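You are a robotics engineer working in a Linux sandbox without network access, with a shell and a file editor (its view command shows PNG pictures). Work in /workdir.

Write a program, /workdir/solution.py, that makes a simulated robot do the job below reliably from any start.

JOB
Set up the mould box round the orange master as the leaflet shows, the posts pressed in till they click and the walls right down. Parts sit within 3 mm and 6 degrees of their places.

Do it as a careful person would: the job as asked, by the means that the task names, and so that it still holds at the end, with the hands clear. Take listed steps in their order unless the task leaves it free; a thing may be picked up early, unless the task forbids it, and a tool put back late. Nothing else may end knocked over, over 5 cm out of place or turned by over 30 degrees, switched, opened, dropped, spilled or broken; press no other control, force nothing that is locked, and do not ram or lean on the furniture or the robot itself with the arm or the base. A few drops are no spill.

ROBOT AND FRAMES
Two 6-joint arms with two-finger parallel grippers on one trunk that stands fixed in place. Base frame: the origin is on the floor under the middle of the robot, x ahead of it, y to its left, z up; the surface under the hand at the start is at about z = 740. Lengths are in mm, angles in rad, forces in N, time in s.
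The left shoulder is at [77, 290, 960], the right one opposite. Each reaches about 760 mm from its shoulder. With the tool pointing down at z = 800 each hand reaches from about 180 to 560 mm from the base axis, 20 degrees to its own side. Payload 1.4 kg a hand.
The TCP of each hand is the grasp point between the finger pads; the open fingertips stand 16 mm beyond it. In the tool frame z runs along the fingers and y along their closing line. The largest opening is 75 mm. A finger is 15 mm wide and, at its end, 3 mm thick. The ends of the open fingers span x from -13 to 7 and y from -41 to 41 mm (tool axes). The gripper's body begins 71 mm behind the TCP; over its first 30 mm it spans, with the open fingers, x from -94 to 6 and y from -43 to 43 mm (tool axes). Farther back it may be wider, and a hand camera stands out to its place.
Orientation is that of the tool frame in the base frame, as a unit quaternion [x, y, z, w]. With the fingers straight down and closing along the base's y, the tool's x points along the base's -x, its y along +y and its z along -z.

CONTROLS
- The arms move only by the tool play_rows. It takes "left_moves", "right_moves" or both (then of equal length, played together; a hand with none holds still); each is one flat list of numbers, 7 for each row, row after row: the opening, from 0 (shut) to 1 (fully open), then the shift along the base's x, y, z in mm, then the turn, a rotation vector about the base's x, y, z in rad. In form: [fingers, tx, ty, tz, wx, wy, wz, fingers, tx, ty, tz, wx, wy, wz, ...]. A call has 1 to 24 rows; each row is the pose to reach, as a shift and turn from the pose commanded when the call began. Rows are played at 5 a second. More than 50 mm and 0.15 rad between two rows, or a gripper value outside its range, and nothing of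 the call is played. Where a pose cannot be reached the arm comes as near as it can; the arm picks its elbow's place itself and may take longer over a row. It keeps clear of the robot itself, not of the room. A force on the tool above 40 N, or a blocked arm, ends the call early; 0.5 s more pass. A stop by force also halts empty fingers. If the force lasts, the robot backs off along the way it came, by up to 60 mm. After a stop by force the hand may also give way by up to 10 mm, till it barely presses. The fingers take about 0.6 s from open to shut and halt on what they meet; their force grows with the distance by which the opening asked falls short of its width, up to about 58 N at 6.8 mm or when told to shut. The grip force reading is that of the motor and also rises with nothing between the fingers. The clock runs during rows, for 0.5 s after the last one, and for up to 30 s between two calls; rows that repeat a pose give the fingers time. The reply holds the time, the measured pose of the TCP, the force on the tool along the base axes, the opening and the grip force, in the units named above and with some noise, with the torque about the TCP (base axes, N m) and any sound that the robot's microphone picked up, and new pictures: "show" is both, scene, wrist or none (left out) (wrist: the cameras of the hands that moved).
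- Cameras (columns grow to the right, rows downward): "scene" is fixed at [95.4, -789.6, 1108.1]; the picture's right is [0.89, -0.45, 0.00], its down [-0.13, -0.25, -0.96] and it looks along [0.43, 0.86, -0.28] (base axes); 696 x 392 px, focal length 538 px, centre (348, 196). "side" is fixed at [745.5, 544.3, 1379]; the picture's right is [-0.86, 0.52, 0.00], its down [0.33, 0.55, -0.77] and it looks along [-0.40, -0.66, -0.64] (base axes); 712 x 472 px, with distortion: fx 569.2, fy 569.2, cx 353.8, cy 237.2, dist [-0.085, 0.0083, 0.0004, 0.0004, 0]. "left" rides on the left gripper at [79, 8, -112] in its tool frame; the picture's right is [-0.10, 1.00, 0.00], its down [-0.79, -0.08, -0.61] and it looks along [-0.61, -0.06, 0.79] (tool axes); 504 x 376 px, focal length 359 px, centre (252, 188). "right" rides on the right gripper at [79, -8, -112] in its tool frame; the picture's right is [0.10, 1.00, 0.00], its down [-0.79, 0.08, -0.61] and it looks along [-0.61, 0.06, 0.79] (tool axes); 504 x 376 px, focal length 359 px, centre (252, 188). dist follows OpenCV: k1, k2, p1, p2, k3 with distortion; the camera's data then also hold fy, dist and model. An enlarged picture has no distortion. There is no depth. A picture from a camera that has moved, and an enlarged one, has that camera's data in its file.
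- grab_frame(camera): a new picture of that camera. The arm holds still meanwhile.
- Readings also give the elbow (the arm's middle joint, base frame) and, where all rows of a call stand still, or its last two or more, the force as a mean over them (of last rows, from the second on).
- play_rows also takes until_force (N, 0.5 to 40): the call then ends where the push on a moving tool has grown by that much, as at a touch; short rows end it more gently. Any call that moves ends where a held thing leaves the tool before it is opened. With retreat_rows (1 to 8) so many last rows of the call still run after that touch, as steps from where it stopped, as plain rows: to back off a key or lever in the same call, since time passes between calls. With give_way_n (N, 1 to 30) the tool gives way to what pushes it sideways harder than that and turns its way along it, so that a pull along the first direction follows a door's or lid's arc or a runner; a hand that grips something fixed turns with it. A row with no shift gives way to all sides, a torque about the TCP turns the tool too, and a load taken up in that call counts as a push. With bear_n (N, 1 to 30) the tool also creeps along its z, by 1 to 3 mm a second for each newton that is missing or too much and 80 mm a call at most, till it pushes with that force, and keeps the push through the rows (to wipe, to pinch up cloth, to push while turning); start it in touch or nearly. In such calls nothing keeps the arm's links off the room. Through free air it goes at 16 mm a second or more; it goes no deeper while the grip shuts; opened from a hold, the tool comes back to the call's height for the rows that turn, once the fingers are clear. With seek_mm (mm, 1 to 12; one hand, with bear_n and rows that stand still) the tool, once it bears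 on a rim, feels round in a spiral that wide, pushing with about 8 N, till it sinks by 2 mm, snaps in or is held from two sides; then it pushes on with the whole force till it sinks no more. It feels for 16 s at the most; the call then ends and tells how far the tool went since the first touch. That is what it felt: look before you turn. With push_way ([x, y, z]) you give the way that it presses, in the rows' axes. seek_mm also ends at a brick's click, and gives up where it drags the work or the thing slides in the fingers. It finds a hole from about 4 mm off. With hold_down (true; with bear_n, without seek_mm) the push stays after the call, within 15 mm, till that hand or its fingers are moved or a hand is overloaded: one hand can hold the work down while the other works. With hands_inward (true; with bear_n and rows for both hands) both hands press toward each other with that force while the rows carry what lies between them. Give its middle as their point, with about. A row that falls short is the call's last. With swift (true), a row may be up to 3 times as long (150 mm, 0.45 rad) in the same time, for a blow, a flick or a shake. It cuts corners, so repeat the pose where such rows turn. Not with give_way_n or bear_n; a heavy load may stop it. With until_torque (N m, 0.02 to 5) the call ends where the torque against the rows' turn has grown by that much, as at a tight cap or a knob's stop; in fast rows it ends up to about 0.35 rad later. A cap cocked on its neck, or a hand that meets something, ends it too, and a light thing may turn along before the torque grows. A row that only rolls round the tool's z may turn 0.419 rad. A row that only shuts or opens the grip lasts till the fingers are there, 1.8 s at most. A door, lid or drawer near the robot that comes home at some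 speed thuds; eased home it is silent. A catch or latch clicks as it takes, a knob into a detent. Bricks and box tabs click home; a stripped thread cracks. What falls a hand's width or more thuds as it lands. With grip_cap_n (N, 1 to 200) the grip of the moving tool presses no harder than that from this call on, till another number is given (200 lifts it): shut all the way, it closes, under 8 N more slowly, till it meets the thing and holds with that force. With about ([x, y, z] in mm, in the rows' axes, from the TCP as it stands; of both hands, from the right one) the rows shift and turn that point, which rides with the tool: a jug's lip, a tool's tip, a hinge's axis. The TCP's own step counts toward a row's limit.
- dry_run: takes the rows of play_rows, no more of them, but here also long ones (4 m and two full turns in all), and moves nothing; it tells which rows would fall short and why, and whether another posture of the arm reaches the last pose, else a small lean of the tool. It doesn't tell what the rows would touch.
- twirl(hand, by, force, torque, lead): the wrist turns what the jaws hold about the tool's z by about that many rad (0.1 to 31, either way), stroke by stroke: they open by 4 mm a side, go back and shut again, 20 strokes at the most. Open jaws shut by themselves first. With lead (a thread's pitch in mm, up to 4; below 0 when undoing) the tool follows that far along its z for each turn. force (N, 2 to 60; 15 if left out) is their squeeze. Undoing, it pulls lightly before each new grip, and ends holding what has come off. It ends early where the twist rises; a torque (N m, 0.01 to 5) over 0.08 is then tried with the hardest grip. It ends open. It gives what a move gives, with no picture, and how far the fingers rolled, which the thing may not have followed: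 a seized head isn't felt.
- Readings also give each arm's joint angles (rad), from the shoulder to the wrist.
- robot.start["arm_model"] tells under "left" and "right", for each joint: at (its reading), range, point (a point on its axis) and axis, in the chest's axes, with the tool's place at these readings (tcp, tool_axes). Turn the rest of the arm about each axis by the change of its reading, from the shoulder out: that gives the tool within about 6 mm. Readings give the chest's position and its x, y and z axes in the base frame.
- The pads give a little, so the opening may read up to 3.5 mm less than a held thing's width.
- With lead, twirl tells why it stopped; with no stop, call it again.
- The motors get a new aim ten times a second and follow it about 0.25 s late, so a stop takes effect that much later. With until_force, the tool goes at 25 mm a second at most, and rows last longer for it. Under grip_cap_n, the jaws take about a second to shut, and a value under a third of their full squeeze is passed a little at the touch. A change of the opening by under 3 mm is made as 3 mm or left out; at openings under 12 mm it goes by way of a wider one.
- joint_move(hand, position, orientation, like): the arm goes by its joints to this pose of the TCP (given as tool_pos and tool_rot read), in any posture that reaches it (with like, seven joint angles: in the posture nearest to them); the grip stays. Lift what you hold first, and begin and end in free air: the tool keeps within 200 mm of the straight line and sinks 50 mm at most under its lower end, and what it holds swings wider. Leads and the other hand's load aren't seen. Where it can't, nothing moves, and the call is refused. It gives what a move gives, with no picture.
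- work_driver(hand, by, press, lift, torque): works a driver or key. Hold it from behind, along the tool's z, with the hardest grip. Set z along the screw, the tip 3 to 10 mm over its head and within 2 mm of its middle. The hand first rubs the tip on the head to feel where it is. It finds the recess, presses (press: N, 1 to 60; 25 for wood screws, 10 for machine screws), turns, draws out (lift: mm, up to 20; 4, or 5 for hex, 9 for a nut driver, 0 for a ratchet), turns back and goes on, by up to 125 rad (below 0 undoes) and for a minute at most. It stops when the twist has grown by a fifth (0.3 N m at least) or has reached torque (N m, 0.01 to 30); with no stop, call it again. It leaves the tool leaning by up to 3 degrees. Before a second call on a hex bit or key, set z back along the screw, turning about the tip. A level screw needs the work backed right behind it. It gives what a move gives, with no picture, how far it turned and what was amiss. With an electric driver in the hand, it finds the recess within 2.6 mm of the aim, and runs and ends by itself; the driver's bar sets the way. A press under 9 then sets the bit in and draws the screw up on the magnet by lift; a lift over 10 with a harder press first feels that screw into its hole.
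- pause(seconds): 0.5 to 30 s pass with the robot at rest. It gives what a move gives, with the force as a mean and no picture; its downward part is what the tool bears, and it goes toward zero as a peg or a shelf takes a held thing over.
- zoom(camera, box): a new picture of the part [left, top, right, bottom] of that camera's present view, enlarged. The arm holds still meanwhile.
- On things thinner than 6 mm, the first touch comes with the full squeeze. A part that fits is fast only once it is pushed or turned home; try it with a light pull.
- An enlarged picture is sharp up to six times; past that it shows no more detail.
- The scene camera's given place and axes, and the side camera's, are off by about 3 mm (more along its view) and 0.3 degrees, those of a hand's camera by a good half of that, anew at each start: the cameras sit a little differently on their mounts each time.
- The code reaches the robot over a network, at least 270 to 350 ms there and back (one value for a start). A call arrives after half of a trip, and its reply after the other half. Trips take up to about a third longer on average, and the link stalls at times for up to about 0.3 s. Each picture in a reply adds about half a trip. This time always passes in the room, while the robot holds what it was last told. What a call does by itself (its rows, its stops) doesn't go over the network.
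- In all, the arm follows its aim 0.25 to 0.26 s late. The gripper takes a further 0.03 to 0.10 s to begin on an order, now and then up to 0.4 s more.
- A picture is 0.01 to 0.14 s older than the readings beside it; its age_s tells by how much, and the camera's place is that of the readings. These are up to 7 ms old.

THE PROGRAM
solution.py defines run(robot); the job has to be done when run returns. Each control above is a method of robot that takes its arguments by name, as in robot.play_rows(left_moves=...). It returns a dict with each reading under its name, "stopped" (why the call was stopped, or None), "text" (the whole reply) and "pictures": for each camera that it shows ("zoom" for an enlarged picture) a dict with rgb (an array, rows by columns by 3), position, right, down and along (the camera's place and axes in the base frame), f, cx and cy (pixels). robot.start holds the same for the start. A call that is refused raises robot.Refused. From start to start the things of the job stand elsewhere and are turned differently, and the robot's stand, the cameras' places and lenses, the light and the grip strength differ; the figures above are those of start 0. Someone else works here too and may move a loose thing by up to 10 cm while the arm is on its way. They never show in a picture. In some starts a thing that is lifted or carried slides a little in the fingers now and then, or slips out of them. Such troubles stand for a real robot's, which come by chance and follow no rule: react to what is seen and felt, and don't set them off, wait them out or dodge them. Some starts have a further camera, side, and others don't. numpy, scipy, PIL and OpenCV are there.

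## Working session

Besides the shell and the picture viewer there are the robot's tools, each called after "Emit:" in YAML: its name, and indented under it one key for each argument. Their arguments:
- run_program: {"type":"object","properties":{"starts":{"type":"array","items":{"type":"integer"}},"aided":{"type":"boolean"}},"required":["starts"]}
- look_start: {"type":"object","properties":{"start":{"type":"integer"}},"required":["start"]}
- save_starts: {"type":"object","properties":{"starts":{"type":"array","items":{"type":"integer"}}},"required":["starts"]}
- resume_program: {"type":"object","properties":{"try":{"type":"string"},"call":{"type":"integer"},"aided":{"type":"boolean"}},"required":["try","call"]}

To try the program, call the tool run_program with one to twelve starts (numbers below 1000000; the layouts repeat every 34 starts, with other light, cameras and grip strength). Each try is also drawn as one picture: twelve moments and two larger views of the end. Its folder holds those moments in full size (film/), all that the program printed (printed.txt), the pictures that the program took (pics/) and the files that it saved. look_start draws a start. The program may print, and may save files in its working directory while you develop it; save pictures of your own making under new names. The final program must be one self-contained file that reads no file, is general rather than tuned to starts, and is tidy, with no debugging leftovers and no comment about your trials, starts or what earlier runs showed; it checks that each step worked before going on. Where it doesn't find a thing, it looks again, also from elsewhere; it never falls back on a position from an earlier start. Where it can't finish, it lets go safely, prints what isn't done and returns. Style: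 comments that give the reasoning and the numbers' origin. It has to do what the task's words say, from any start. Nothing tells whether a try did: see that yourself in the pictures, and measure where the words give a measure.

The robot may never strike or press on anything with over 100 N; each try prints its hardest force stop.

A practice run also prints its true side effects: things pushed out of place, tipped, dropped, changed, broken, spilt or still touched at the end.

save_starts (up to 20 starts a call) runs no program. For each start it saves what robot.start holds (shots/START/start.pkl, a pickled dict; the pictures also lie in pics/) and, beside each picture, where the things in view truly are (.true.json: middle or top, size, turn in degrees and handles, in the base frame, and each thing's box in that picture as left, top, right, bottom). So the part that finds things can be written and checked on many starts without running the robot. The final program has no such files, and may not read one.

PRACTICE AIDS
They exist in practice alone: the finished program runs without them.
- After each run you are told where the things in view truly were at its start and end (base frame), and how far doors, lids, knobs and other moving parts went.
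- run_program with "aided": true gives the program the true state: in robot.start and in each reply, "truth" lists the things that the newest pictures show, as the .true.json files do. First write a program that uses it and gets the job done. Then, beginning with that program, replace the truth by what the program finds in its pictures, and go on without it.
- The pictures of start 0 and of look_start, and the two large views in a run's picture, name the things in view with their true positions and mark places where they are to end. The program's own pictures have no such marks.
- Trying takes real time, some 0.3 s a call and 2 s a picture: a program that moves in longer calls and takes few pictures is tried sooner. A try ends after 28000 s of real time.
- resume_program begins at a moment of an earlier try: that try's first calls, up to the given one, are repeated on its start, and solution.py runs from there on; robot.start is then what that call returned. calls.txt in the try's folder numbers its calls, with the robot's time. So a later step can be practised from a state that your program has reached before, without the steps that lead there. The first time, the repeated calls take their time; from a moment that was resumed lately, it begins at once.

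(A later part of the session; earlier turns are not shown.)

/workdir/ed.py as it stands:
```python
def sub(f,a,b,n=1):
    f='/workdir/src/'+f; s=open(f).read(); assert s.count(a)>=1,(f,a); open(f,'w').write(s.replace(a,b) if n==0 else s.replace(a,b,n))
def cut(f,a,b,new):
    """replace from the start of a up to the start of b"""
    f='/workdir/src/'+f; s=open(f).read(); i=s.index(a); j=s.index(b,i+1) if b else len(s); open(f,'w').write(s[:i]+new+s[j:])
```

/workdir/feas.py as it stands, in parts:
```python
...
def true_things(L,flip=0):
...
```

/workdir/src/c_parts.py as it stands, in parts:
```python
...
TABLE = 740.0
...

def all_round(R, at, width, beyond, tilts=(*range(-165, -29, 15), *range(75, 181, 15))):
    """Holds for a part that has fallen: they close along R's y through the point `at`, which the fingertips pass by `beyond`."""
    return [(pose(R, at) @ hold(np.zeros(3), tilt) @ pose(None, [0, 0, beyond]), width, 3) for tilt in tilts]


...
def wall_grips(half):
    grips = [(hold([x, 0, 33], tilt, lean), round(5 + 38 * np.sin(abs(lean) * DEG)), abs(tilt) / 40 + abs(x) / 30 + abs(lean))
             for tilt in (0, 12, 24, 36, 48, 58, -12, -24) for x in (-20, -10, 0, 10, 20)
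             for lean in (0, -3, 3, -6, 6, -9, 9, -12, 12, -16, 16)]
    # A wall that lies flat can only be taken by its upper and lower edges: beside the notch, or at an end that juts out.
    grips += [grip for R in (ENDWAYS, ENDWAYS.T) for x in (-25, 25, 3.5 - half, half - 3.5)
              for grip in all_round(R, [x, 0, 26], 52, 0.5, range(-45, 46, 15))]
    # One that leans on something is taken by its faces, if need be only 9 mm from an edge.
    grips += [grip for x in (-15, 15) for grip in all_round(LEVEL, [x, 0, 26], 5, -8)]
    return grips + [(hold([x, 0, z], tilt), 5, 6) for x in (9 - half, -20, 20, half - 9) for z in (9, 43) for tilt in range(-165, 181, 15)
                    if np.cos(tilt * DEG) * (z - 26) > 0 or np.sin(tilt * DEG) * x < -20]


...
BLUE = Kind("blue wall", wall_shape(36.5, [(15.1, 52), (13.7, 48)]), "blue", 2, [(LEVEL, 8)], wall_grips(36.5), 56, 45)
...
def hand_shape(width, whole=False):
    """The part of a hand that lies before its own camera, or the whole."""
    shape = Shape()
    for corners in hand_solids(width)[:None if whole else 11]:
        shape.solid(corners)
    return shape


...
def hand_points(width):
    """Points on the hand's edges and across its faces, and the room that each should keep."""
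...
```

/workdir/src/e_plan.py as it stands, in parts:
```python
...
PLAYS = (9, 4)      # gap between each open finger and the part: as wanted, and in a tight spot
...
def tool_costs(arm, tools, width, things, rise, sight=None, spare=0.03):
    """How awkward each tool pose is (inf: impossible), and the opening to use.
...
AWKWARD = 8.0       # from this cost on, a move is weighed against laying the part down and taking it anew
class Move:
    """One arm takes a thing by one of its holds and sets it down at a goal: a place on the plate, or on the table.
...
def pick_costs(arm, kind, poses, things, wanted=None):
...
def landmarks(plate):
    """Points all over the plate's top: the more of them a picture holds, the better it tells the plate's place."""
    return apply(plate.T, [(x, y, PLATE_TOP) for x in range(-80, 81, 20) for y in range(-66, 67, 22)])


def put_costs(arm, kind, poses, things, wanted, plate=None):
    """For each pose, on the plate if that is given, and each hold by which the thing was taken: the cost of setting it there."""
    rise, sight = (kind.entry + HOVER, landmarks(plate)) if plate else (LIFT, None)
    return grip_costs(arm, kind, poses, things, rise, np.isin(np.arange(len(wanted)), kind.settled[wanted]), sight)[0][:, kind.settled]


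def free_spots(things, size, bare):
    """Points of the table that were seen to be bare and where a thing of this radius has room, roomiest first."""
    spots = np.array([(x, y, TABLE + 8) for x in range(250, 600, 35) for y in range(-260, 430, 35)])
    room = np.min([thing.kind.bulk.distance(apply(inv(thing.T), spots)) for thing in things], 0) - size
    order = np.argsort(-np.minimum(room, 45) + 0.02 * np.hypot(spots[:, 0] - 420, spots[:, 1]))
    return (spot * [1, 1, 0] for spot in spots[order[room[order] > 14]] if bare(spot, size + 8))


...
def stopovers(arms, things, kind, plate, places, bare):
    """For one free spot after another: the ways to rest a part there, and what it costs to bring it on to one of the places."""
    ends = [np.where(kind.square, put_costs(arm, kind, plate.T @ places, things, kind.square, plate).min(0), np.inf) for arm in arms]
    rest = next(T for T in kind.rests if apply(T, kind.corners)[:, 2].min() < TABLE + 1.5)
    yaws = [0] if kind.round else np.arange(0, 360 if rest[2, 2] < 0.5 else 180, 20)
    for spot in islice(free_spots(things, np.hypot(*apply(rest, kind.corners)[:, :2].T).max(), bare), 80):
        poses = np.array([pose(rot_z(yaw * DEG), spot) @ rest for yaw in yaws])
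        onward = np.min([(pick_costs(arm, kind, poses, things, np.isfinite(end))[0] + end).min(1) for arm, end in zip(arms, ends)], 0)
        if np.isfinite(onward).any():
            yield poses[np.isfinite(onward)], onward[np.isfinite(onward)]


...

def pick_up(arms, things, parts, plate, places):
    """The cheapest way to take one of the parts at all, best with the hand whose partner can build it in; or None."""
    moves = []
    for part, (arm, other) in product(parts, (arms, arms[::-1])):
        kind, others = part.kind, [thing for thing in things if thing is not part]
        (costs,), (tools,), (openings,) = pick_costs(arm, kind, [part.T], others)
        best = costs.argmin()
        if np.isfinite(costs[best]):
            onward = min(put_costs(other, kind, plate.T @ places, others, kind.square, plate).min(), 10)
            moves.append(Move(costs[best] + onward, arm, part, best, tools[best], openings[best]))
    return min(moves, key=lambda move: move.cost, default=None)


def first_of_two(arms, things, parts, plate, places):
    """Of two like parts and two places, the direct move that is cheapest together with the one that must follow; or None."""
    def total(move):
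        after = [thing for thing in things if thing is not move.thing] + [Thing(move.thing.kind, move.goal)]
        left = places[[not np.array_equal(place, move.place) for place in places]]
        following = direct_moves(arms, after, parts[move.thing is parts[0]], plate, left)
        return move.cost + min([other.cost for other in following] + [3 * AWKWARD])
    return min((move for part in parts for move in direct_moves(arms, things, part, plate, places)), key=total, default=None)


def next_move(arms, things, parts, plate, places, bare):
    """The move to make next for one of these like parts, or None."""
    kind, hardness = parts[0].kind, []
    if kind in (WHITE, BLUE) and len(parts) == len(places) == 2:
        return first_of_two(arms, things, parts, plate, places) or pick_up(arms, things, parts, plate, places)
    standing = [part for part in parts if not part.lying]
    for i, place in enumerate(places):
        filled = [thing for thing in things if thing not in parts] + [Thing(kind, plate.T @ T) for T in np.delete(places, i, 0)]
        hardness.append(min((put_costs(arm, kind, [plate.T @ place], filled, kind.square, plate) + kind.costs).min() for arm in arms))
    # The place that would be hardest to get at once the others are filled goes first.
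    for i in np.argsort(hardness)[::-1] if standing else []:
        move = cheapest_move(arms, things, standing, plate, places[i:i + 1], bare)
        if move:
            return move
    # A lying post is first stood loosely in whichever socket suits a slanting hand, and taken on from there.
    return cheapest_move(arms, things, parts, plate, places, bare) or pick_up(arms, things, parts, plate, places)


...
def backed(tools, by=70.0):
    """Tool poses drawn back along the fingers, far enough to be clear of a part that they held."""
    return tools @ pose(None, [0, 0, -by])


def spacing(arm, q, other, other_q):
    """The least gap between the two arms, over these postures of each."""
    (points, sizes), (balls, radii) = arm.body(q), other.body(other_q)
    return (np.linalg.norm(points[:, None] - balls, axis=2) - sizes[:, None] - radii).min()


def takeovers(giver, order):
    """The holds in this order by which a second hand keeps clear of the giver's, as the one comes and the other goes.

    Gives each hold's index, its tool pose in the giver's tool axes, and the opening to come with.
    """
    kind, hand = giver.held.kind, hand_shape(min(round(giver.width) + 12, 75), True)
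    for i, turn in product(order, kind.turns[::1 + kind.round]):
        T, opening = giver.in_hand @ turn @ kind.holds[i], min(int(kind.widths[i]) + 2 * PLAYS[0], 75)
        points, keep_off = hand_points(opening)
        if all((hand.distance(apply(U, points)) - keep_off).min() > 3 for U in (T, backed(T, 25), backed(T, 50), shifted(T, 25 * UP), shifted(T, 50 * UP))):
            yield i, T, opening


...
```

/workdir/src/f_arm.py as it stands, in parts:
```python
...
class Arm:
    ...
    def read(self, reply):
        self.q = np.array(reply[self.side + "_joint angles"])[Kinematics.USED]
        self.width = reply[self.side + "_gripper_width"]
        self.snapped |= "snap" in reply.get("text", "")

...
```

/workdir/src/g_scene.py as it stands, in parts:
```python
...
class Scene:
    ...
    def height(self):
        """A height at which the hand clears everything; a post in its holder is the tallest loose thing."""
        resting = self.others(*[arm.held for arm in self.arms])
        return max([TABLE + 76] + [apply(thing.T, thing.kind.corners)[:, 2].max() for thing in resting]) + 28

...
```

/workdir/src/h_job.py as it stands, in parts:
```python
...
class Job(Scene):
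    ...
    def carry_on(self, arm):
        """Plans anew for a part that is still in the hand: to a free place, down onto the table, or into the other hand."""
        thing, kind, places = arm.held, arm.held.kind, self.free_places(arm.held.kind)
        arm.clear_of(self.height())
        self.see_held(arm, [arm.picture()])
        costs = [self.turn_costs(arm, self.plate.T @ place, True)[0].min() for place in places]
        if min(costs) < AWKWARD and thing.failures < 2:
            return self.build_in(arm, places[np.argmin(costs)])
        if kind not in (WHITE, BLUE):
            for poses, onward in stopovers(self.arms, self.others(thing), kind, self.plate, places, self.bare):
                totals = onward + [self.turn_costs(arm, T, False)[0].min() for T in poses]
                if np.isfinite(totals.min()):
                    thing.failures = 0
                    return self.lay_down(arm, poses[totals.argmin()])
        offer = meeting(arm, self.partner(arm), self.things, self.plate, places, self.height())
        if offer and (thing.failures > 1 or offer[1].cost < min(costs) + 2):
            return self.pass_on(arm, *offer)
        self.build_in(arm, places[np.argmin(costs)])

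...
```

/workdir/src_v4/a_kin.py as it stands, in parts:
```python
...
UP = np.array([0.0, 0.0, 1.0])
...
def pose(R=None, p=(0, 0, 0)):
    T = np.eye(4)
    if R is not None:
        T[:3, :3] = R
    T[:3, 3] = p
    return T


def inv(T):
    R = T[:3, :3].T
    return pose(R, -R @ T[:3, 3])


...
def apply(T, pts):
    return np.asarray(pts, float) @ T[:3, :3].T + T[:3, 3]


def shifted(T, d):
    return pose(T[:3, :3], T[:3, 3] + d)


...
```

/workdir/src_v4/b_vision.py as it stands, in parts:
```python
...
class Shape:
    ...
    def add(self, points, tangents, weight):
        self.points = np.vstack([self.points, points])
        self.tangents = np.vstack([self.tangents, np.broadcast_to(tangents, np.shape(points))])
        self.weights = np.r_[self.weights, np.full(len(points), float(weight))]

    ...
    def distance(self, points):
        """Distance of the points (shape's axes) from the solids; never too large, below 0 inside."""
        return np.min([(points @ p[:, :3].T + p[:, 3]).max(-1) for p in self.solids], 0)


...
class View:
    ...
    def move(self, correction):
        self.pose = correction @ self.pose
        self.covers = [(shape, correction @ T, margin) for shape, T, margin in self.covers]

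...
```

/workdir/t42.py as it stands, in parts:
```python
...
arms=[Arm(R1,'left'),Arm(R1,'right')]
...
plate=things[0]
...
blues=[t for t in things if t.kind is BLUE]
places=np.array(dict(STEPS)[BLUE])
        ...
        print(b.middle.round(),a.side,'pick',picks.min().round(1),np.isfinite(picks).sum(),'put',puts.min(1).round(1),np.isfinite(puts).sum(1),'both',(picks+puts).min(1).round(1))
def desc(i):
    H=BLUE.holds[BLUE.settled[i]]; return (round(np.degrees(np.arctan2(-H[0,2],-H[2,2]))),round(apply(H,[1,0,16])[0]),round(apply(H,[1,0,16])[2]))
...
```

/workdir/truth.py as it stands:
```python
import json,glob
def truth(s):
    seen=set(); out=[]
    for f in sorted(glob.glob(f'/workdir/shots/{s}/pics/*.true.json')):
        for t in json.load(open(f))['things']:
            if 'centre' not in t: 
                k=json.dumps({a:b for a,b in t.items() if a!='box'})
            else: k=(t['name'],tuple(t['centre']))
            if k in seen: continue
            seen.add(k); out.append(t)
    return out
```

```bash
cd /workdir && cat src/b_vision.py src/d_find.py
```

```text
# ---------------------------------------------------------------- shapes

def box_corners(x, y, z):
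    return np.array([[a, b, c] for a in x for b in y for c in z], float)


def ring(radius, z, n=20):
    a = np.arange(n) * 2 * np.pi / n
    return np.stack([radius * np.cos(a), radius * np.sin(a), np.full(n, float(z))], 1)


def rectangle(hx, hy, z, at=(0, 0)):
    return np.array([[-hx, -hy, z], [hx, -hy, z], [hx, hy, z], [-hx, hy, z]], float) + [*at, 0]


class Shape:
    """Convex solids, which hide and collide, and points on the edges that show in a picture."""

    def __init__(self):
        self.solids, self.corners, self.flanks = [], [], []
        self.points, self.tangents, self.weights = np.zeros((0, 3)), np.zeros((0, 3)), np.zeros(0)

    def solid(self, corners):
        corners = np.asarray(corners, float)
        self.solids.append(np.unique(ConvexHull(corners).equations.round(5), axis=0))
        self.corners.append(corners)
        return self

    def add(self, points, tangents, weight):
        self.points = np.vstack([self.points, points])
        self.tangents = np.vstack([self.tangents, np.broadcast_to(tangents, np.shape(points))])
        self.weights = np.r_[self.weights, np.full(len(points), float(weight))]

    def line(self, a, b, step, trim=0.0, weight=1.0):
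        a, b = np.array(a, float), np.array(b, float)
        t = unit(b - a)
        a, b = a + trim * t, b - trim * t
        n = max(1, int(round(np.linalg.norm(b - a) / step)))
        self.add(a + ((np.arange(n) + 0.5) / n)[:, None] * (b - a), t, weight)

    def loop(self, corners, step, trim=0.0, weight=1.0):
        for a, b in zip(corners, np.roll(corners, -1, 0)):
            self.line(a, b, step, trim, weight)

    def circle(self, radius, z, n, weight=1.0):
        points = ring(radius, z, n)
        self.add(points, unit(np.cross(UP, points)), weight)

    def flank(self, r0, z0, r1, z1, n, weight=1.0):
        """A cone about the z axis: its outline depends on where it is seen from."""
        self.flanks.append((r0, z0, r1, z1, n, weight))

    def join(self, other, T):
        """Takes in another shape at pose T; a round one has to stand on the z axis."""
        for corners, planes in zip(other.corners, other.solids):
            self.corners.append(apply(T, corners))
            self.solids.append(planes @ inv(T))
        self.points, self.weights = np.vstack([self.points, apply(T, other.points)]), np.r_[self.weights, other.weights]
        self.tangents = np.vstack([self.tangents, other.tangents @ T[:3, :3].T])
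        self.flanks += [(r0, z0 + T[2, 3], r1, z1 + T[2, 3], n, weight) for r0, z0, r1, z1, n, weight in other.flanks]

    def edges(self, eye):
        """Edge points, their directions and weights for an eye given in the shape's axes."""
        points, tangents, weights = [self.points], [self.tangents], [self.weights]
        for r0, z0, r1, z1, n, weight in self.flanks:
            c = (r0 + (r1 - r0) * (eye[2] - z0) / (z1 - z0)) / max(np.hypot(*eye[:2]), 1e-6)
            if abs(c) < 0.97:
                for a in np.arctan2(eye[1], eye[0]) + np.array([-1, 1]) * np.arccos(c):
                    p0, p1 = (np.array([r * np.cos(a), r * np.sin(a), z]) for r, z in ((r0, z0), (r1, z1)))
                    points.append(p0 + ((np.arange(n) + 0.5) / n)[:, None] * (p1 - p0))
                    tangents.append(np.tile(unit(p1 - p0), (n, 1)))
                    weights.append(np.full(n, weight))
        return np.vstack(points), np.vstack(tangents), np.concatenate(weights)

    def hides(self, eye, points, grow):
        """Which of the points (shape's axes) lie behind or in the solids grown by `grow` mm."""
        hidden = np.zeros(len(points), bool)
        rays = points - eye
        for planes in self.solids:
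            outside = planes[:, :3] @ eye + planes[:, 3] - grow
            rate = rays @ planes[:, :3].T
            t = -outside / np.where(np.abs(rate) < 1e-9, 1e-9, rate)
            enter = np.where(rate < 0, t, 0).max(1)
            hidden |= np.maximum(enter, 0) < np.minimum(np.where(rate >= 0, t, 1).min(1), 1)
        return hidden

    def distance(self, points):
        """Distance of the points (shape's axes) from the solids; never too large, below 0 inside."""
        return np.min([(points @ p[:, :3].T + p[:, 3]).max(-1) for p in self.solids], 0)


# ---------------------------------------------------------------- pictures

class View:
    """A picture without distortion, with the pose of its camera (x right, y down, z along)."""

    def __init__(self, picture):
        self.f, self.centre = picture["f"], np.array([picture["cx"], picture["cy"]]) - 0.5
        rgb = np.ascontiguousarray(picture["rgb"])
        if picture.get("dist") is not None:
            K = np.array([[self.f, 0, self.centre[0]], [0, picture.get("fy", self.f), self.centre[1]], [0, 0, 1]])
            square = K.copy()
            square[1, 1] = self.f
            rgb = cv2.undistort(rgb, K, np.array(picture["dist"], float), None, square)
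        self.rgb = rgb
        self.size = np.array(rgb.shape[1::-1])
        u, _, vt = np.linalg.svd(np.stack([picture["right"], picture["down"], picture["along"]], 1))
        self.pose = pose(u @ vt, picture["position"])
        self.blurred, self.maps, self.covers = {}, {}, []

    def smooth(self, sigma):
        if sigma not in self.blurred:
            # The root evens out the contrast of edges on dark and on bright things.
            level = np.sqrt(self.rgb.astype(np.float32) + 8) * 20
            self.blurred[sigma] = cv2.GaussianBlur(level, (0, 0), sigma)
        return self.blurred[sigma]

    def tints(self):
        """Logs of red over green, blue over green and brightness, each less the wooden table's."""
        if "tints" not in self.maps:
            level = np.log(cv2.GaussianBlur(self.rgb.astype(np.float32), (0, 0), 1.0) + 4)
            tints = np.dstack([level[..., 0] - level[..., 1], level[..., 2] - level[..., 1], level.mean(2)])
            wood = ((tints > [-0.05, -0.7, 4.6]) & (tints < [0.4, -0.11, 6])).all(2)
            self.maps["tints"] = tints - np.median(tints[wood] if wood.any() else tints.reshape(-1, 3), 0)
        return self.maps["tints"]

    def clear(self):
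        """1 where a pixel isn't hidden by the camera's own hand, else 0."""
        if "clear" not in self.maps:
            mask = np.ones(self.size[::-1], np.float32)
            for shape, place, _ in self.covers:
                for corners in shape.corners:
                    pixels = np.clip(self.project(apply(place, corners)), -9000, 9000)
                    cv2.fillConvexPoly(mask, cv2.convexHull(pixels.astype(np.int32)), 0)
            self.maps["clear"] = cv2.erode(mask, np.ones((5, 5)))
        return self.maps["clear"]

    def edge_map(self, blur):
        """For 8 directions of an edge's normal: how near (0 to 1) each pixel is to a clear edge, on a scale of `blur` px."""
        if blur not in self.maps:
            level = self.smooth(1.0)
            gx, gy = (cv2.Sobel(level, -1, *order, ksize=1, scale=0.5) for order in ((1, 0), (0, 1)))
            xx, yy, xy = (gx * gx).sum(2), (gy * gy).sum(2), (gx * gy).sum(2)
            angle, slope = 0.5 * np.arctan2(2 * xy, xx - yy), np.sqrt((xx + yy + np.hypot(xx - yy, 2 * xy)) / 2)
            here, across = np.dstack(np.meshgrid(*map(np.arange, self.size))), np.dstack([np.cos(angle), np.sin(angle)])
            crest = (slope >= sample(slope, here + across)) & (slope >= sample(slope, here - across))
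            strength = crest * slope ** 2 / (slope ** 2 + 5.0 ** 2)
            layers = [(strength * np.exp(-0.5 * (wrap(angle - k * np.pi / 8, np.pi) / 0.28) ** 2)).astype(np.float32) for k in range(8)]
            fall = np.exp(-0.5 * (np.arange(-2 * blur, 2 * blur + 1) / blur) ** 2)
            for axis in (1, 2):
                layers = np.max([w * np.roll(layers, k - 2 * blur, axis) for k, w in enumerate(fall.astype(np.float32))], 0)
            self.maps[blur] = layers
        return self.maps[blur]

    def move(self, correction):
        self.pose = correction @ self.pose
        self.covers = [(shape, correction @ T, margin) for shape, T, margin in self.covers]

    def pixels(self, points):
        """Pixels of points given in the camera's axes."""
        return self.centre + self.f * points[..., :2] / np.maximum(points[..., 2:], 1.0)

    def project(self, points):
        return self.pixels(apply(inv(self.pose), points))

    def inside(self, pixels, border=0):
        return ((pixels >= border) & (pixels <= self.size - 1 - border)).all(-1)

    def on_level(self, pixels, z):
        """Where the rays through these pixels meet the height z."""
        rays = np.c_[(np.atleast_2d(pixels) - self.centre) / self.f, np.ones(len(np.atleast_2d(pixels)))] @ self.pose[:3, :3].T
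        return self.pose[:3, 3] + rays * ((z - self.pose[2, 3]) / np.minimum(rays[:, 2], -1e-3))[:, None]


def sample(image, pixels):
    """Bilinear values of an image at pixels (..., 2)."""
    flat = pixels.reshape(-1, 2).astype(np.float32)
    padded = np.zeros((-(-max(len(flat), 1) // 1024) * 1024, 2), np.float32)
    padded[:len(flat)] = flat
    values = cv2.remap(image, padded.reshape(-1, 1024, 2), None, cv2.INTER_LINEAR, borderMode=cv2.BORDER_REPLICATE)
    return values.reshape(len(padded), -1)[:len(flat)].reshape(pixels.shape[:-1] + image.shape[2:])


def visible_edges(view, shape, T, covers=()):
    """Edge points and directions (shape's axes) and weights that the view shows of a shape at pose T.

    `covers` lists (shape, pose, margin) of what may stand in the way.
    """
    eye = apply(inv(T), view.pose[:3, 3])
    points, tangents, weights = shape.edges(eye)
    world = apply(T, points)
    local = apply(inv(view.pose), world)
    keep = view.inside(view.pixels(local), 3) & (local[:, 2] > 20)
    keep &= np.abs((unit(points - eye) * tangents).sum(1)) < 0.985
    keep[keep] = ~shape.hides(eye, points[keep], -0.12)
    for other, place, margin in covers:
        back = inv(place)
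        keep[keep] = ~other.hides(apply(back, view.pose[:3, 3]), apply(back, world[keep]), margin)
    return points[keep], tangents[keep], weights[keep]


def outline(view, T, points, tangents):
    """Camera-frame points, pixels and picture normals of edge points of a shape at pose T."""
    M = inv(view.pose) @ T
    local = apply(M, points)
    pixels = view.pixels(local)
    along = unit(view.pixels(local + 0.1 * tangents @ M[:3, :3].T) - pixels)
    return local, pixels, along[:, ::-1] * [1, -1]


def edge_candidates(view, pixels, normals, reach, sigma):
    """The colour steps within `reach` px along each normal: offsets and strengths (0 to 1), (n, 4) each."""
    step = 0.5 * max(1.0, sigma)
    n = int(np.ceil(reach / step)) + 2
    across = np.arange(-n, n + 1) * step
    along = normals[:, ::-1] * [1, -1]
    grid = pixels[:, None, None] + across[None, :, None, None] * normals[:, None, None]
    grid = grid + (np.array([-1.5, 0, 1.5]) * max(1.0, sigma))[None, None, :, None] * along[:, None, None]
    colour = sample(view.smooth(sigma), grid)
    profile = colour.mean(2)
    slope = np.linalg.norm(profile[:, 2:] - profile[:, :-2], axis=2) / (2 * step)
    sideways = np.linalg.norm(colour[:, 2:-2, 2] - colour[:, 2:-2, 0], axis=2) / (3 * max(1.0, sigma))
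    a, b, c = slope[:, :-2], slope[:, 1:-1], slope[:, 2:]
    # A step of 14 levels counts half; steps that run across the model's edge count nothing.
    height = np.maximum(b - 1.5 * sideways, 0) * np.hypot(sigma, 0.8) * 2.5
    strength = np.where((b >= a) & (b > c), height ** 2 / (height ** 2 + 14.0 ** 2), 0)
    strength *= view.inside(grid[:, 2:-2, 1], 1)
    offset = across[2:-2] + step * 0.5 * (a - c) / np.minimum(a - 2 * b + c, -1e-6)
    best = np.argsort(-strength - 1e-4 * height, 1)[:, :4]
    strength = np.take_along_axis(strength, best, 1)
    return np.where(strength > 0, np.take_along_axis(offset, best, 1), 0), strength


def soft_match(offsets, strengths, predicted, width):
    """For each edge point the offset that the candidates agree on, and how well they support it."""
    weight = strengths * np.exp(-0.5 * ((offsets - predicted[:, None]) / width) ** 2)
    sharp = weight ** 2
    return (sharp * offsets).sum(1) / (sharp.sum(1) + 1e-30), weight.max(1)


def twist_rows(view, local, normals, pivot):
    """How far (px) each edge point moves along its normal per shift and turn (base axes) about `pivot`."""
    R = view.pose[:3, :3]
    push = np.c_[normals, -(normals * local[:, :2]).sum(1) / local[:, 2]] * (view.f / local[:, 2:]) @ R.T
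    return np.c_[push, np.cross(apply(view.pose, local) - pivot, push)]


def shown(view, shape, T, covers):
    """The share of the edges that face the camera which lie in the picture and behind nothing."""
    eye = apply(inv(T), view.pose[:3, 3])
    points, _, weights = shape.edges(eye)
    return visible_edges(view, shape, T, [*view.covers, *covers])[2].sum() / weights[~shape.hides(eye, points, -0.12)].sum()


def doubt(pivot, spread, axes=np.eye(3)):
    """How far off something may be: shifts (mm) along `axes`, then turns (degrees) about them through the pivot."""
    frame = np.kron(np.eye(2), axes)
    return pivot, frame @ np.diag((np.array(spread) * [1, 1, 1, DEG, DEG, DEG]) ** -2.0) @ frame.T


def fit_together(sights, doubts, reach):
    """Lays the edges of shapes on those of pictures, which are first sought within `reach` mm.

    A sight is (view, shape, pose, covers, the indices of the doubts that move the shape in that view).
    Gives a correction (4 x 4, base frame) for each doubt, and for each sight the share of its edges that were met.
    """
    def corrections():
        return [pose(rot(twist[3:]), pivot + twist[:3]) @ pose(None, -pivot) for (pivot, _), twist in zip(doubts, twists)]

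    twists, prior = np.zeros((len(doubts), 6)), block_diag(*[information for _, information in doubts])
    scales = np.array([view.f / np.linalg.norm(apply(T, shape.points.mean(0)) - view.pose[:3, 3]) for view, shape, T, _, _ in sights])
    finest = np.maximum(2.0, 0.6 * scales)
    widest = np.maximum(reach * scales, finest)
    for spans in [*np.geomspace(widest, finest, 2 + int(2 * np.log(widest / finest).max())), finest]:
        terms, supports = {}, np.zeros(len(sights))
        for i, (view, shape, T, covers, indices) in enumerate(sights):
            for k in indices:
                T = corrections()[k] @ T
            points, tangents, weights = visible_edges(view, shape, T, [*view.covers, *covers])
            if len(points) >= 12:
                local, pixels, normals = outline(view, T, points, tangents)
                rows = np.hstack([twist_rows(view, local, normals, pivot + twists[k, :3]) * (k in indices) for k, (pivot, _) in enumerate(doubts)])
                terms[i] = rows, weights, edge_candidates(view, pixels, normals, spans[i], max(0.7, round(min(spans[i] / 6, 3) * 2) / 2))
        step = np.zeros(twists.size)
        for narrowing in np.geomspace(0.6, 0.28, 4):
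            information, pull = prior.copy(), -prior @ twists.ravel()
            for i, (rows, weights, candidates) in terms.items():
                found, agreed = soft_match(*candidates, rows @ step, narrowing * spans[i])
                # Neighbouring points err alike, so an outline is worth about 40 separate ones at most.
                trust = weights * agreed / (narrowing * spans[i]) ** 2 / max(1, weights.sum() / 40)
                information += rows.T @ (rows * trust[:, None])
                pull += rows.T @ (trust * found)
                supports[i] = (weights * agreed).sum() / weights.sum()
            step = np.linalg.solve(information, pull)
        twists += step.reshape(-1, 6)
    return corrections(), supports


def fit(seen, shape, T, spread, reach, axes=np.eye(3)):
    """The pose near T at which a shape fits the pictures in `seen`, a list of (view, covers); and how well, in the mean."""
    sights = [(view, shape, T, covers, [0]) for view, covers in seen]
    corrections, supports = fit_together(sights, [doubt(apply(T, shape.points.mean(0)), spread, axes)], reach)
    return corrections[0] @ T, supports.mean()


def best_fit(seen, shape, T, others, spread, reach, axes=np.eye(3)):
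    """Fits from T and from other poses that the thing may have jumped to, which have to fit clearly better."""
    def merit(found):
        return found[1] - 0.05 * min(np.linalg.norm(apply(found[0], shape.points) - apply(T, shape.points), axis=1).mean() / 6, 1)
    return max((fit(seen, shape, start, spread, r, axes) for start, r in [(T, reach), (T, reach / 2), *product(others, [2.5])]), key=merit)


def sweep(view, shape, poses, shifts, covers=(), most=4):
    """Tries each pose at many shifts, 2 mm apart, in a wide picture; gives those where most edges meet the picture's."""
    found = []
    for T in poses:
        points, tangents, weights = visible_edges(view, shape, T, [*view.covers, *covers])
        if len(points) >= 12:
            some = np.searchsorted(np.cumsum(weights), (np.arange(150) + 0.5) / 150 * weights.sum())
            local, _, normals = outline(view, T, points[some], tangents[some])
            pixels = view.pixels(local + (shifts @ view.pose[:3, :3])[:, None])
            layer = np.round(np.arctan2(normals[:, 1], normals[:, 0]) / (np.pi / 8)) % 8
            edges = view.edge_map(int(np.clip(round(view.f / np.median(local[:, 2])), 1, 4))).reshape(-1, view.size[0])
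            scores = (sample(edges, pixels + layer[:, None] * [0, view.size[1]]) * view.inside(pixels, 1)).mean(1)
            for _ in range(2):
                found.append((scores.max(), shifted(T, shifts[scores.argmax()])))
                scores[np.linalg.norm(shifts - shifts[scores.argmax()], axis=1) < 4.5] = 0
    return [T for _, T in sorted(found, key=lambda entry: -entry[0])[:most]]


def lattice(x, y, z):
    """Points 2 mm apart in a box of these half sizes."""
    return np.array(list(product(*(np.arange(-(half // 2) * 2, half + 0.1, 2.0) for half in (x, y, z)))))


# ---------------------------------------------------------------- finding things

# Least and greatest tints (see View.tints) of each colour, as measured under varied light.
COLOURS = {"metal": ((-0.25, 0.07, -0.35), (0.02, 0.40, 0.7)),
           "white": ((-0.20, 0.09, -0.45), (-0.02, 0.35, 0.6)),
           "dark": ((-0.25, 0.15, -1.1), (-0.05, 0.42, -0.25)),
           "blue": ((-1.0, 0.42, -1.5), (-0.24, 1.2, 0.2)),
           "yellow": ((-0.1, -2.0, -1.0), (0.2, -0.42, 0.3)),
           "orange": ((0.33, -0.8, -1.4), (0.85, -0.06, -0.15)),
           "red": ((0.50, 0.0, -2.0), (2.0, 0.5, -0.4)),
           "brown": ((0.03, -0.25, -0.8), (0.2, -0.02, -0.08))}


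def colour_map(view, colour):
    """How well (0 to 1) each pixel has the colour."""
    if colour not in view.maps:
        low, high = np.array(COLOURS[colour], np.float32)
        off = np.maximum(np.maximum(low - view.tints(), view.tints() - high), 0) / np.float32([0.05, 0.05, 0.15])
        view.maps[colour] = np.exp(-0.5 * (off ** 2).sum(2)) * view.clear()
    return view.maps[colour]


def pixels_at(view, points, spots):
    """Columns and rows of points (n, 3) or (m, n, 3), turned about z and shifted by each of the spots (m, 3: x, y, yaw)."""
    c, s = np.cos(spots[:, 2:]), np.sin(spots[:, 2:])
    x, y, z = np.moveaxis(points, -1, 0)
    x, y = c * x - s * y + spots[:, :1], s * x + c * y + spots[:, 1:2]
    u, v, w = (a * x + b * y + (c * z + d) for a, b, c, d in inv(view.pose)[:3].tolist())
    w = float(view.f) / np.maximum(w, 1)
    return u * w + float(view.centre[0]), v * w + float(view.centre[1])


def lookup(image, u, v):
    return cv2.remap(image, u.astype(np.float32), v.astype(np.float32), cv2.INTER_NEAREST)


def coloured(view, kind, points, spots):
    """At each spot the share of the points in sight that have the kind's colour; less if many are out of sight."""
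    u, v = pixels_at(view, points.astype(np.float32), spots)
    return lookup(colour_map(view, kind.colour), u, v).sum(1) / np.maximum(lookup(view.clear(), u, v).sum(1), 0.6 * len(points))


def colour_share(view, colour, size):
    """The share of the pixels round each, in a square of this size, that have the colour."""
    if (colour, size) not in view.maps:
        view.maps[colour, size] = cv2.blur(colour_map(view, colour), (size, size)) / (cv2.blur(view.clear(), (size, size)) + 0.01)
    return view.maps[colour, size]


@lru_cache(None)
def templates(kind, sunk):
    """A thing's edge points above `sunk` and their directions, as seen from every 15 degrees round its z and every 12 off it."""
    found = np.zeros((24, 15, 2, 72, 3), np.float32)
    for i, j in np.ndindex(*found.shape[:2]):
        eye = kind.middle + rot_z(i * 15 * DEG) @ rot([0, (j + 0.3) * 12 * DEG, 0]) @ (280 * UP)
        points, tangents, weights = kind.shape.edges(eye)
        keep = ~kind.shape.hides(eye, points, -0.12) & (np.abs((unit(points - eye) * tangents).sum(1)) < 0.95)
        share = np.cumsum(weights * keep * (points[:, 2] > sunk))
        some = np.searchsorted(share, (np.arange(72) + 0.5) / 72 * share[-1])
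        found[i, j] = points[some], tangents[some]
    return found


def edge_scores(view, kind, rest, spots, blur):
    """For each spot how well the picture has edges where, and as, the thing would show them."""
    # What stands in a holder shows only above it.
    in_holder = any(rest is T for T in kind.rests) and rest[2, 3] > TABLE + 1.5 and rest[2, 2] > 0.9
    table = templates(kind, TABLE + HOLDER_TOP - rest[2, 3] if in_holder else -np.inf) @ rest[:3, :3].T.astype(np.float32)
    table[:, :, 0] += rest[:3, 3]
    level = (view.pose[0, 3] - spots[:, 0] + 1j * (view.pose[1, 3] - spots[:, 1])) * np.exp(-1j * spots[:, 2])
    x, y, z = (np.c_[level.real, level.imag, np.full(len(spots), view.pose[2, 3] - apply(rest, kind.middle)[2])] @ rest[:3, :3]).T
    round_about, slant = np.round(np.arctan2(y, x) / (15 * DEG)) % 24, np.minimum(np.arctan2(np.hypot(x, y), z) // (12 * DEG), 14)
    points, tangents = np.moveaxis(table[round_about.astype(int), slant.astype(int)], 1, 0)
    (u, v), (u1, v1) = pixels_at(view, points, spots), pixels_at(view, points + tangents, spots)
    layer = np.round(np.arctan2(u - u1, v1 - v) / (np.pi / 8)) % 8
    seen = lookup(view.clear(), u, v)
    found = lookup(view.edge_map(blur).reshape(-1, view.size[0]), u, v + layer * int(view.size[1]))
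    return (found * seen).sum(1) / np.maximum(seen.sum(1), 0.8 * seen.shape[1])


def matches(view, kind, rests, centre, radius, slack, most):
    """For each way to rest, the likeliest poses of things of a kind within `radius` of `centre`: (score, pose), best first.

    Spots are tried every `slack` mm, which is also how far an edge may lie from where it is expected.
    """
    steps = np.arange(-radius, radius + 1, slack)
    grid = np.stack(np.meshgrid(steps, steps), -1).reshape(-1, 2)
    grid = grid[np.hypot(*grid.T) <= radius] + centre[:2]
    scale, found = view.f / (view.pose[2, 3] - TABLE), []
    for T in rests:
        skin, upright = kind.skin(T), abs(T[2, 2]) > 0.999
        size = np.hypot(*apply(T, kind.corners)[:, :2].T).max()
        period = 2 * np.pi / (len(kind.turns) if upright else 1)
        yaws = [0.0] if kind.round and upright else np.linspace(0, period, int(period * size / (1.3 * slack)) + 1, endpoint=False)
        # Colour sifts the spots cheaply: first at the thing's middle, then all over it.
        # A patch of the colour that is far larger than the thing, such as a leaflet, is left out.
        pixels = view.project(np.c_[grid, np.full(len(grid), skin[:, 2].mean())])
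        near, far = (sample(colour_share(view, kind.colour, 1 + int(mm * scale)), pixels) for mm in (14, 3.5 * size))
        spots = grid[view.inside(pixels) & (near > 0.25) & (far < 0.7)]
        spots = np.c_[np.repeat(spots, len(yaws), 0), np.tile(yaws, len(spots))].astype(np.float32)
        for first in range(0, len(spots), 10000):
            some = spots[first:first + 10000]
            colour = coloured(view, kind, skin, some)
            some, colour = some[colour > 0.5], colour[colour > 0.5]
            if len(some):
                scores = edge_scores(view, kind, T, some, int(np.clip(round(0.7 * slack * scale), 1, 8))) * np.sqrt(colour)
                found += [(scores[i], pose(rot_z(some[i, 2]), [*some[i, :2], 0]) @ T) for i in apart(some[:, :2], scores, most)]
    return sorted(found, key=lambda entry: -entry[0])


def search(view, kind, centre, radius, slack, most=6, rests=None):
    """The best match at each of the likeliest places."""
    found = matches(view, kind, rests or kind.rests, centre, radius, slack, most)
    middles = np.array([apply(T, kind.middle)[:2] for _, T in found]).reshape(-1, 2)
    return [found[i] for i in apart(middles, np.array([score for score, _ in found]), most)]


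def apart(places, scores, most):
    """Indices of the best scores, each at least 16 mm from a better one; no two parts' middles can be nearer."""
    chosen, scores = [], scores.copy()
    while len(chosen) < most and len(scores) and scores.max() > 0:
        chosen.append(scores.argmax())
        scores[np.hypot(*(places - places[chosen[-1]]).T) < 16] = 0
    return chosen


def end_for_end(kind, T):
    """Half turns about the middle, after which a part may still look much the same."""
    middles = [kind.middle, 28 * UP] if kind is POST else [kind.middle]       # a post's slotted part has its own
    return [T @ pose(None, middle) @ pose(rot(np.pi * axis)) @ pose(None, -middle) for middle in middles for axis in np.eye(3)[:2]]


def triangulate(seen, kind, T, reach):
    """The pose near T that suits pictures from several sides, and how well they bear it out.

    The cameras' places are up to 4 mm off, so the shape finds its own place in each picture and only its turn is shared.
    """
    starts = [(sweep(view, kind.shape, [T], lattice(4, 4, 0) @ view.pose[:3, :3].T, covers, 1) or [T])[0] for view, covers in seen]
    sights = [(view, kind.shape, starts[i], covers, [0, i + 1]) for i, (view, covers) in enumerate(seen)]
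    middle = apply(T, kind.middle)
    (change, *own), supports = fit_together(sights, [doubt(middle, (6, 6, 6, 7, 7, 7))] + [doubt(middle, (2, 2, 2, 0.2, 0.2, 0.2))] * len(seen), reach)
    poses = [shift @ change @ start for shift, start in zip(own, starts)]
    middles = np.array([apply(U, kind.middle) for U in poses])
    rays = unit(middles - [view.pose[:3, 3] for view, _ in seen])
    across = np.eye(3) - 0.98 * rays[:, :, None] * rays[:, None]
    middle = np.linalg.solve(across.sum(0), np.einsum("nij,nj->i", across, middles))
    T = shifted(change @ T, middle - apply(change @ T, kind.middle))
    miss = np.linalg.norm(np.einsum("nij,nj->ni", across, middles - middle), axis=1).max()
    sunk = TABLE - apply(T, kind.corners)[:, 2].min()
    shares = np.array([shown(view, kind.shape, U, covers) for (view, covers), U in zip(seen, poses)])
    colours = np.array([coloured(view, kind, kind.skin(U), np.zeros((1, 3), np.float32))[0] for (view, _), U in zip(seen, poses)])
    merit = shares @ (supports * np.sqrt(colours)) / max(shares.sum(), 0.4 * len(seen))
    return T, merit - 0.03 * (max(miss - 2.5, 0) + max(sunk - 5, 0))


def locate(seen, kind, centre):
    """The pose of a part that lies anyhow near a point, from pictures of several sides, and how well they bear it out.

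    Each picture's best matches are slid along their line of sight till they suit another picture.
    """
    def best(count):
        return [T for T, _ in sorted(found, key=lambda entry: -entry[1])[:count]]

    found = []
    for view, _ in seen:
        other, covers = max(seen, key=lambda entry: np.linalg.norm(entry[0].pose[:3, 3] - view.pose[:3, 3]))
        for _, T in matches(view, kind, kind.falls(), centre, 45, 4.0, 1)[:12]:
            ray = unit(apply(T, kind.middle) - view.pose[:3, 3])
            found += [triangulate(seen, kind, U, 6) for U in sweep(other, kind.shape, [T], np.arange(-40, 41, 2.0)[:, None] * ray, covers, 1)]
    found += [triangulate(seen, kind, U, 4) for T in best(4) for U in [T, *end_for_end(kind, T)]]
    found += [triangulate(seen, kind, T, 2.5) for T in best(3)]
    return max(found, key=lambda entry: entry[1], default=(None, 0))
```

```bash
cd /workdir && export OMP_NUM_THREADS=1 OPENBLAS_NUM_THREADS=1; cp -r src src_v5; cat > /tmp/e1.py <<'EOF'
from ed import *
cut('e_plan.py','def takeovers(giver, order):',None,'''def takeovers(kind, in_hand, width, order):
    """The holds in this order by which a second hand keeps clear of the one that holds the part, as they come and go.

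    Gives each hold's index, its tool pose in the first hand's tool axes, and the opening to come with.
    """
    hand = hand_shape(min(round(width) + 12, 75), True)
    for i, turn in product(order, kind.turns[::1 + kind.round]):
        T, opening = in_hand @ turn @ kind.holds[i], min(int(kind.widths[i]) + 2 * PLAYS[0], 75)
        points, keep_off = hand_points(opening)
        if all((hand.distance(apply(U, points)) - keep_off).min() > 3 for U in (T, backed(T, 25), backed(T, 50), shifted(T, 25 * UP), shifted(T, 50 * UP))):
            yield i, T, opening


def mid_air_costs(arm, tools):
    """How awkward it is to come to each tool pose along the fingers, which shouldn't point upward."""
    q, margin = arm.solve(tools)
    margin = np.minimum(margin, arm.solve(backed(tools))[1])
    able = (margin > 0.08) & (np.abs(q[:, 4] - np.pi / 2) < 1.0) & (tools[:, 2, 2] < 0.1)
    return np.where(able, 0.3 / np.clip(margin, 0.08, 0.6) + tools[:, 2, 2], np.inf)


def offers(giver, in_hand, width, taker, thing, worth, height):
    """The ways to pass on a part that is held thus, cheapest first: the giver's tool pose, and the taker's move.

    `worth` is what each hold will cost the taker afterwards.
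    """
    kind, tools = thing.kind, np.tile(np.eye(4), (12000, 1, 1))
    tools[:, :3, :3] = Rotation.random(len(tools), 0).as_matrix()
    middles = np.random.default_rng(0).uniform([340, -120, height + 90], [520, 120, height + 170], (len(tools), 3))
    tools[:, :3, 3] = middles - tools[:, :3, :3] @ apply(in_hand, kind.middle)
    own = mid_air_costs(giver, tools)
    tools, own, found = tools[np.isfinite(own)], own[np.isfinite(own)], []
    for i, T, opening in takeovers(kind, in_hand, width, np.flatnonzero(np.isfinite(worth) & kind.square)):
        costs = own + mid_air_costs(taker, tools @ T) + worth[i]
        found += [(costs[k], tools[k], i, T, opening) for k in np.argsort(costs)[:4] if np.isfinite(costs[k])]
    offered = set()
    for cost, tool, i, T, opening in sorted(found, key=lambda entry: entry[0]):
        (given, gone), (taken, coming) = giver.solve([tool, backed(tool)])[0], taker.solve([tool @ T, backed(tool @ T)])[0]
        # At the meeting itself the balls that stand for the hands may overlap.
        if (i not in offered and spacing(giver, given, taker, taken) > -25 and spacing(giver, given, taker, np.linspace(coming, taker.berth, 8)) > 0
                and spacing(taker, taken, giver, np.linspace(gone, giver.berth, 8)) > 0):
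            offered.add(i)
            thing.T = tool @ in_hand
            yield tool, Move(cost, taker, thing, i, tool @ T, opening)


def meeting(giver, taker, things, plate, places, height):
    """Where the giver should hold its part out, and the taker's move; or None."""
    thing, kind, others = giver.held, giver.held.kind, [thing for thing in things if thing is not giver.held]
    back, ends = (put_costs(arm, kind, plate.T @ places, others, kind.square, plate).min(0) + kind.costs for arm in (giver, taker))
    offer = next(offers(giver, giver.in_hand, giver.width, taker, thing, ends, height), None)
    if offer:
        return offer
    # A hand that can't build the part in holds it out in its turn, best so that the other takes it by a hold that can.
    interim = list(offers(giver, giver.in_hand, giver.width, taker, thing, 5 * AWKWARD + kind.costs, height))
    useful = (offer for offer in interim if any(offers(taker, inv(offer[1].settled), offer[1].width, giver, thing, back, height)))
    return next(useful if np.isfinite(back).any() else iter(()), interim[0] if interim else None)
''')
sub('c_parts.py','for tilt in (0, 12, 24, 36, 48, 58, -12, -24) for x in (-20, -10, 0, 10, 20)','for tilt in (0, 12, 24, 33, 41, 48, 54, 60, -12, -24) for x in (-26, -18, -9, 0, 9, 18, 26)')
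EOF
python3 - <<'EOF'
import sys; sys.path.insert(0,'/workdir'); exec(open('/tmp/e1.py').read())
EOF
cat > t44.py <<'EOF'
exec(open('t42.py').read().split("def desc")[0].replace("print(","(lambda *a:0)(",3))
def desc(H): return (round(np.degrees(np.arctan2(-H[0,2],-H[2,2]))),round(apply(H,[1,0,16])[0]),round(apply(H,[1,0,16])[2]),H[:3,1].round())
blues[0].T=plate.T@places[0]; blues[0].place=places[0]; blues[0].home=True
t0=time.time(); m=pick_up(arms,things,[blues[1]],plate,places[1:]); print(m.arm.side,m.cost,desc(m.settled),time.time()-t0)
giver=m.arm
for it in range(6):
    giver.held,giver.in_hand,giver.width=blues[1],inv(m.settled),m.width-1
    c=tool_costs(giver,plate.T@places[1]@BLUE.turns@inv(giver.in_hand),5,[t for t in things if t is not blues[1]],63,landmarks(plate))[0].min()
    print('own',c)
    if c<20: break
    taker=arms[giver is arms[0]]; t0=time.time()
    tool,m=meeting(giver,taker,things,plate,places[1:],844); print(taker.side,m.cost,desc(m.settled),m.width,time.time()-t0)
    giver.held=None; giver=taker
EOF
python3 t44.py
```

```text
[437. -61. 775.] left pick 1.2 324 put [1.1 3.2] [328  68] both [3.2 inf]
[437. -61. 775.] right pick 0.7 647 put [15.8  inf] [169   0] both [17.9  inf]
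[524. -99. 775.] left pick inf 0 put [1.1 3.2] [328  68] both [inf inf]
[524. -99. 775.] right pick 1.2 537 put [15.8  inf] [90  0] both [17.9  inf]
right 4.489413207789128 (-24, 0, 33, array([0., 1., 0.])) 0.24441766738891602
own inf
left 42.52329468320335 (-90, -33, 26, array([ 0.,  0., -1.])) 52 2.620893955230713
own inf
right 41.35122555931591 (24, 26, 33, array([0., 1., 0.])) 5 4.8446784019470215
own inf
left 23.10684760429544 (-54, 9, 33, array([0., 1., 0.])) 5 0.08700060844421387
own 21.756018911271635
right 42.086350107855026 (-54, -26, 33, array([0., 1., 0.])) 5 2.5614712238311768
own inf
left 23.30277338054038 (-54, 9, 33, array([0., 1., 0.])) 5 0.07306408882141113
own 21.756018911271635
right 42.086350107855026 (-54, -26, 33, array([0., 1., 0.])) 5 2.5149598121643066
```

```bash
cd /workdir && export OMP_NUM_THREADS=1 OPENBLAS_NUM_THREADS=1; cat > /tmp/e1.py <<'EOF'
from ed import *
cut('e_plan.py','def offers(giver, in_hand',None,'''def offers(giver, in_hand, width, taker, kind, worth):
    """The ways to pass on a part that is held thus, cheapest first; `worth` is what each hold will cost the taker afterwards.

    Gives the cost, the giver's tool pose, and the index of the taker's hold, its tool pose and its opening.
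    """
    tools = np.tile(np.eye(4), (12000, 1, 1))
    tools[:, :3, :3] = Rotation.random(len(tools), 0).as_matrix()
    middles = np.random.default_rng(0).uniform([340, -120, TABLE + 200], [520, 120, TABLE + 280], (len(tools), 3))
    tools[:, :3, 3] = middles - tools[:, :3, :3] @ apply(in_hand, kind.middle)
    own = mid_air_costs(giver, tools)
    tools, own, found, offered = tools[np.isfinite(own)], own[np.isfinite(own)], [], set()
    for i, T, opening in takeovers(kind, in_hand, width, np.flatnonzero(np.isfinite(worth) & kind.square)):
        costs = own + mid_air_costs(taker, tools @ T) + worth[i]
        found += [(costs[k], tools[k], i, tools[k] @ T, opening) for k in np.argsort(costs)[:4] if np.isfinite(costs[k])]
    for cost, tool, i, taking, opening in sorted(found, key=lambda offer: offer[0]):
        (given, gone), (taken, coming) = giver.solve([tool, backed(tool)])[0], taker.solve([taking, backed(taking)])[0]
        # At the meeting itself the balls that stand for the hands may overlap.
        if (i not in offered and spacing(giver, given, taker, taken) > -25 and spacing(giver, given, taker, np.linspace(coming, taker.berth, 8)) > 0
                and spacing(taker, taken, giver, np.linspace(gone, giver.berth, 8)) > 0):
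            offered.add(i)
            yield cost, tool, i, taking, opening


def handy(giver, taker, kind, holds, costs, ends):
    """Which of these holds, cheapest first, is best for passing the part to a hand that builds it in; and the whole cost."""
    totals = []
    for i, cost in islice(zip(holds, costs), 60 if np.isfinite(ends).any() else 1):
        totals.append(cost + next(offers(giver, inv(kind.holds[i]), kind.widths[i], taker, kind, ends), [5 * AWKWARD])[0])
        if totals[-1] < cost + AWKWARD:
            break
    return np.argmin(totals), min(totals)


def meeting(giver, taker, things, plate, places):
    """Where the giver should hold its part out, and the taker's move; or None."""
    thing, kind = giver.held, giver.held.kind
    back, ends = (end_costs(arm, kind, [other for other in things if other is not thing], plate, places) for arm in (giver, taker))
    offer = next(offers(giver, giver.in_hand, giver.width, taker, kind, ends + kind.costs), None)
    if offer is None:
        # A hand that can't build the part in holds it out in its turn.
        interim = list(offers(giver, giver.in_hand, giver.width, taker, kind, 5 * AWKWARD + kind.costs))
        if not interim:
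            return None
        offer = interim[handy(taker, giver, kind, [i for _, _, i, _, _ in interim], [cost for cost, *_ in interim], back + kind.costs)[0]]
    cost, tool, i, taking, opening = offer
    thing.T = tool @ giver.in_hand
    return tool, Move(cost, taker, thing, i, taking, opening)
''')
cut('e_plan.py','def pick_up(arms','def first_of_two','''def pick_up(arms, things, parts, plate, places):
    """The cheapest way to take one of the parts at all, best so that the other hand can take it over and build it in; or None."""
    moves = []
    for part, (arm, other) in product(parts, (arms, arms[::-1])):
        kind, others = part.kind, [thing for thing in things if thing is not part]
        (costs,), (tools,), (openings,) = pick_costs(arm, kind, [part.T], others)
        order = np.argsort(costs)[:np.isfinite(costs).sum()]
        order = order[np.sort(np.unique(kind.settled[order], return_index=True)[1])]
        if len(order):
            k, total = handy(arm, other, kind, kind.settled[order], costs[order], end_costs(other, kind, others, plate, places) + kind.costs)
            moves.append(Move(total, arm, part, order[k], tools[order[k]], openings[order[k]]))
    return min(moves, key=lambda move: move.cost, default=None)


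''')
sub('e_plan.py','''def free_spots(''','''def end_costs(arm, kind, things, plate, places):
    """For each hold that lies flat on the pads: the least cost of building the part in at one of the places."""
    return np.where(kind.square, put_costs(arm, kind, plate.T @ places, things, kind.square, plate).min(0), np.inf)


def free_spots(''')
sub('e_plan.py','''ends = [np.where(kind.square, put_costs(arm, kind, plate.T @ places, things, kind.square, plate).min(0), np.inf) for arm in arms]''','''ends = [end_costs(arm, kind, things, plate, places) for arm in arms]''')
sub('e_plan.py','''min((put_costs(arm, kind, [plate.T @ place], filled, kind.square, plate) + kind.costs).min() for arm in arms)''','''min((end_costs(arm, kind, filled, plate, place[None]) + kind.costs).min() for arm in arms)''')
sub('h_job.py','self.things, self.plate, places, self.height())','self.things, self.plate, places)')
sub('c_parts.py','''def all_round(R, at, width, beyond, tilts=(*range(-165, -29, 15), *range(75, 181, 15))):''','''def all_round(R, at, width, beyond, tilts=(*range(-165, -29, 15), *range(75, 181, 15)), cost=3):''')
sub('c_parts.py','''pose(None, [0, 0, beyond]), width, 3)''','''pose(None, [0, 0, beyond]), width, cost)''')
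sub('c_parts.py','''52, 0.5, range(-45, 46, 15))]''','''52, 0.5, range(-45, 46, 15), 8)]''')
EOF
python3 - <<'EOF'
import sys; sys.path.insert(0,'/workdir'); exec(open('/tmp/e1.py').read())
EOF
sed -i 's/places\[1:\],844)/places[1:])/; s/if c<20/if c<30/' t44.py; python3 t44.py
```

```text
[437. -61. 775.] left pick 1.2 324 put [1.1 3.2] [328  68] both [3.2 inf]
[437. -61. 775.] right pick 0.7 647 put [15.8  inf] [169   0] both [17.9  inf]
[524. -99. 775.] left pick inf 0 put [1.1 3.2] [328  68] both [inf inf]
[524. -99. 775.] right pick 1.2 537 put [15.8  inf] [90  0] both [17.9  inf]
right 8.724531057661306 (-60, -26, 33, array([0., 1., 0.])) 1.6163203716278076
own inf
left 5.717864390994639 (-48, 9, 33, array([0., 1., 0.])) 5 0.06931352615356445
own 4.338760281524976
```

```bash
cd /workdir && export OMP_NUM_THREADS=1 OPENBLAS_NUM_THREADS=1; cat > t45.py <<'EOF'
from feas import *
import matplotlib; matplotlib.use('Agg'); import matplotlib.pyplot as plt
fig,ax=plt.subplots(5,7,figsize=(21,16)); ax=ax.ravel()
C={'dark':'k','metal':'gray','orange':'orange','white':'c','blue':'b','yellow':'y','red':'r','brown':'brown'}
for s in range(34):
    for t in true_things(truth(s)):
        P=apply(t.T,t.kind.corners)[:,:2]; h=ConvexHull(P).vertices; P=P[np.r_[h,h[0]]]
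        ax[s].plot(-P[:,1],P[:,0],C[t.kind.colour],lw=1)
    ax[s].set_xlim(-520,400); ax[s].set_ylim(100,800); ax[s].set_aspect(1); ax[s].set_title(str(s)); ax[s].set_xticks([]); ax[s].set_yticks([300,500,700])
plt.tight_layout(); plt.savefig('pics/lay.png',dpi=75)
EOF
python3 t45.py
```

```text
Traceback (most recent call last):
  File "/workdir/t45.py", line 2, in <module>
    import matplotlib; matplotlib.use('Agg'); import matplotlib.pyplot as plt
    ^^^^^^^^^^^^^^^^^
ModuleNotFoundError: No module named 'matplotlib'
```

View /workdir/pics/lay.png

```text
The path /workdir/pics/lay.png does not exist. Please provide a valid path.
```

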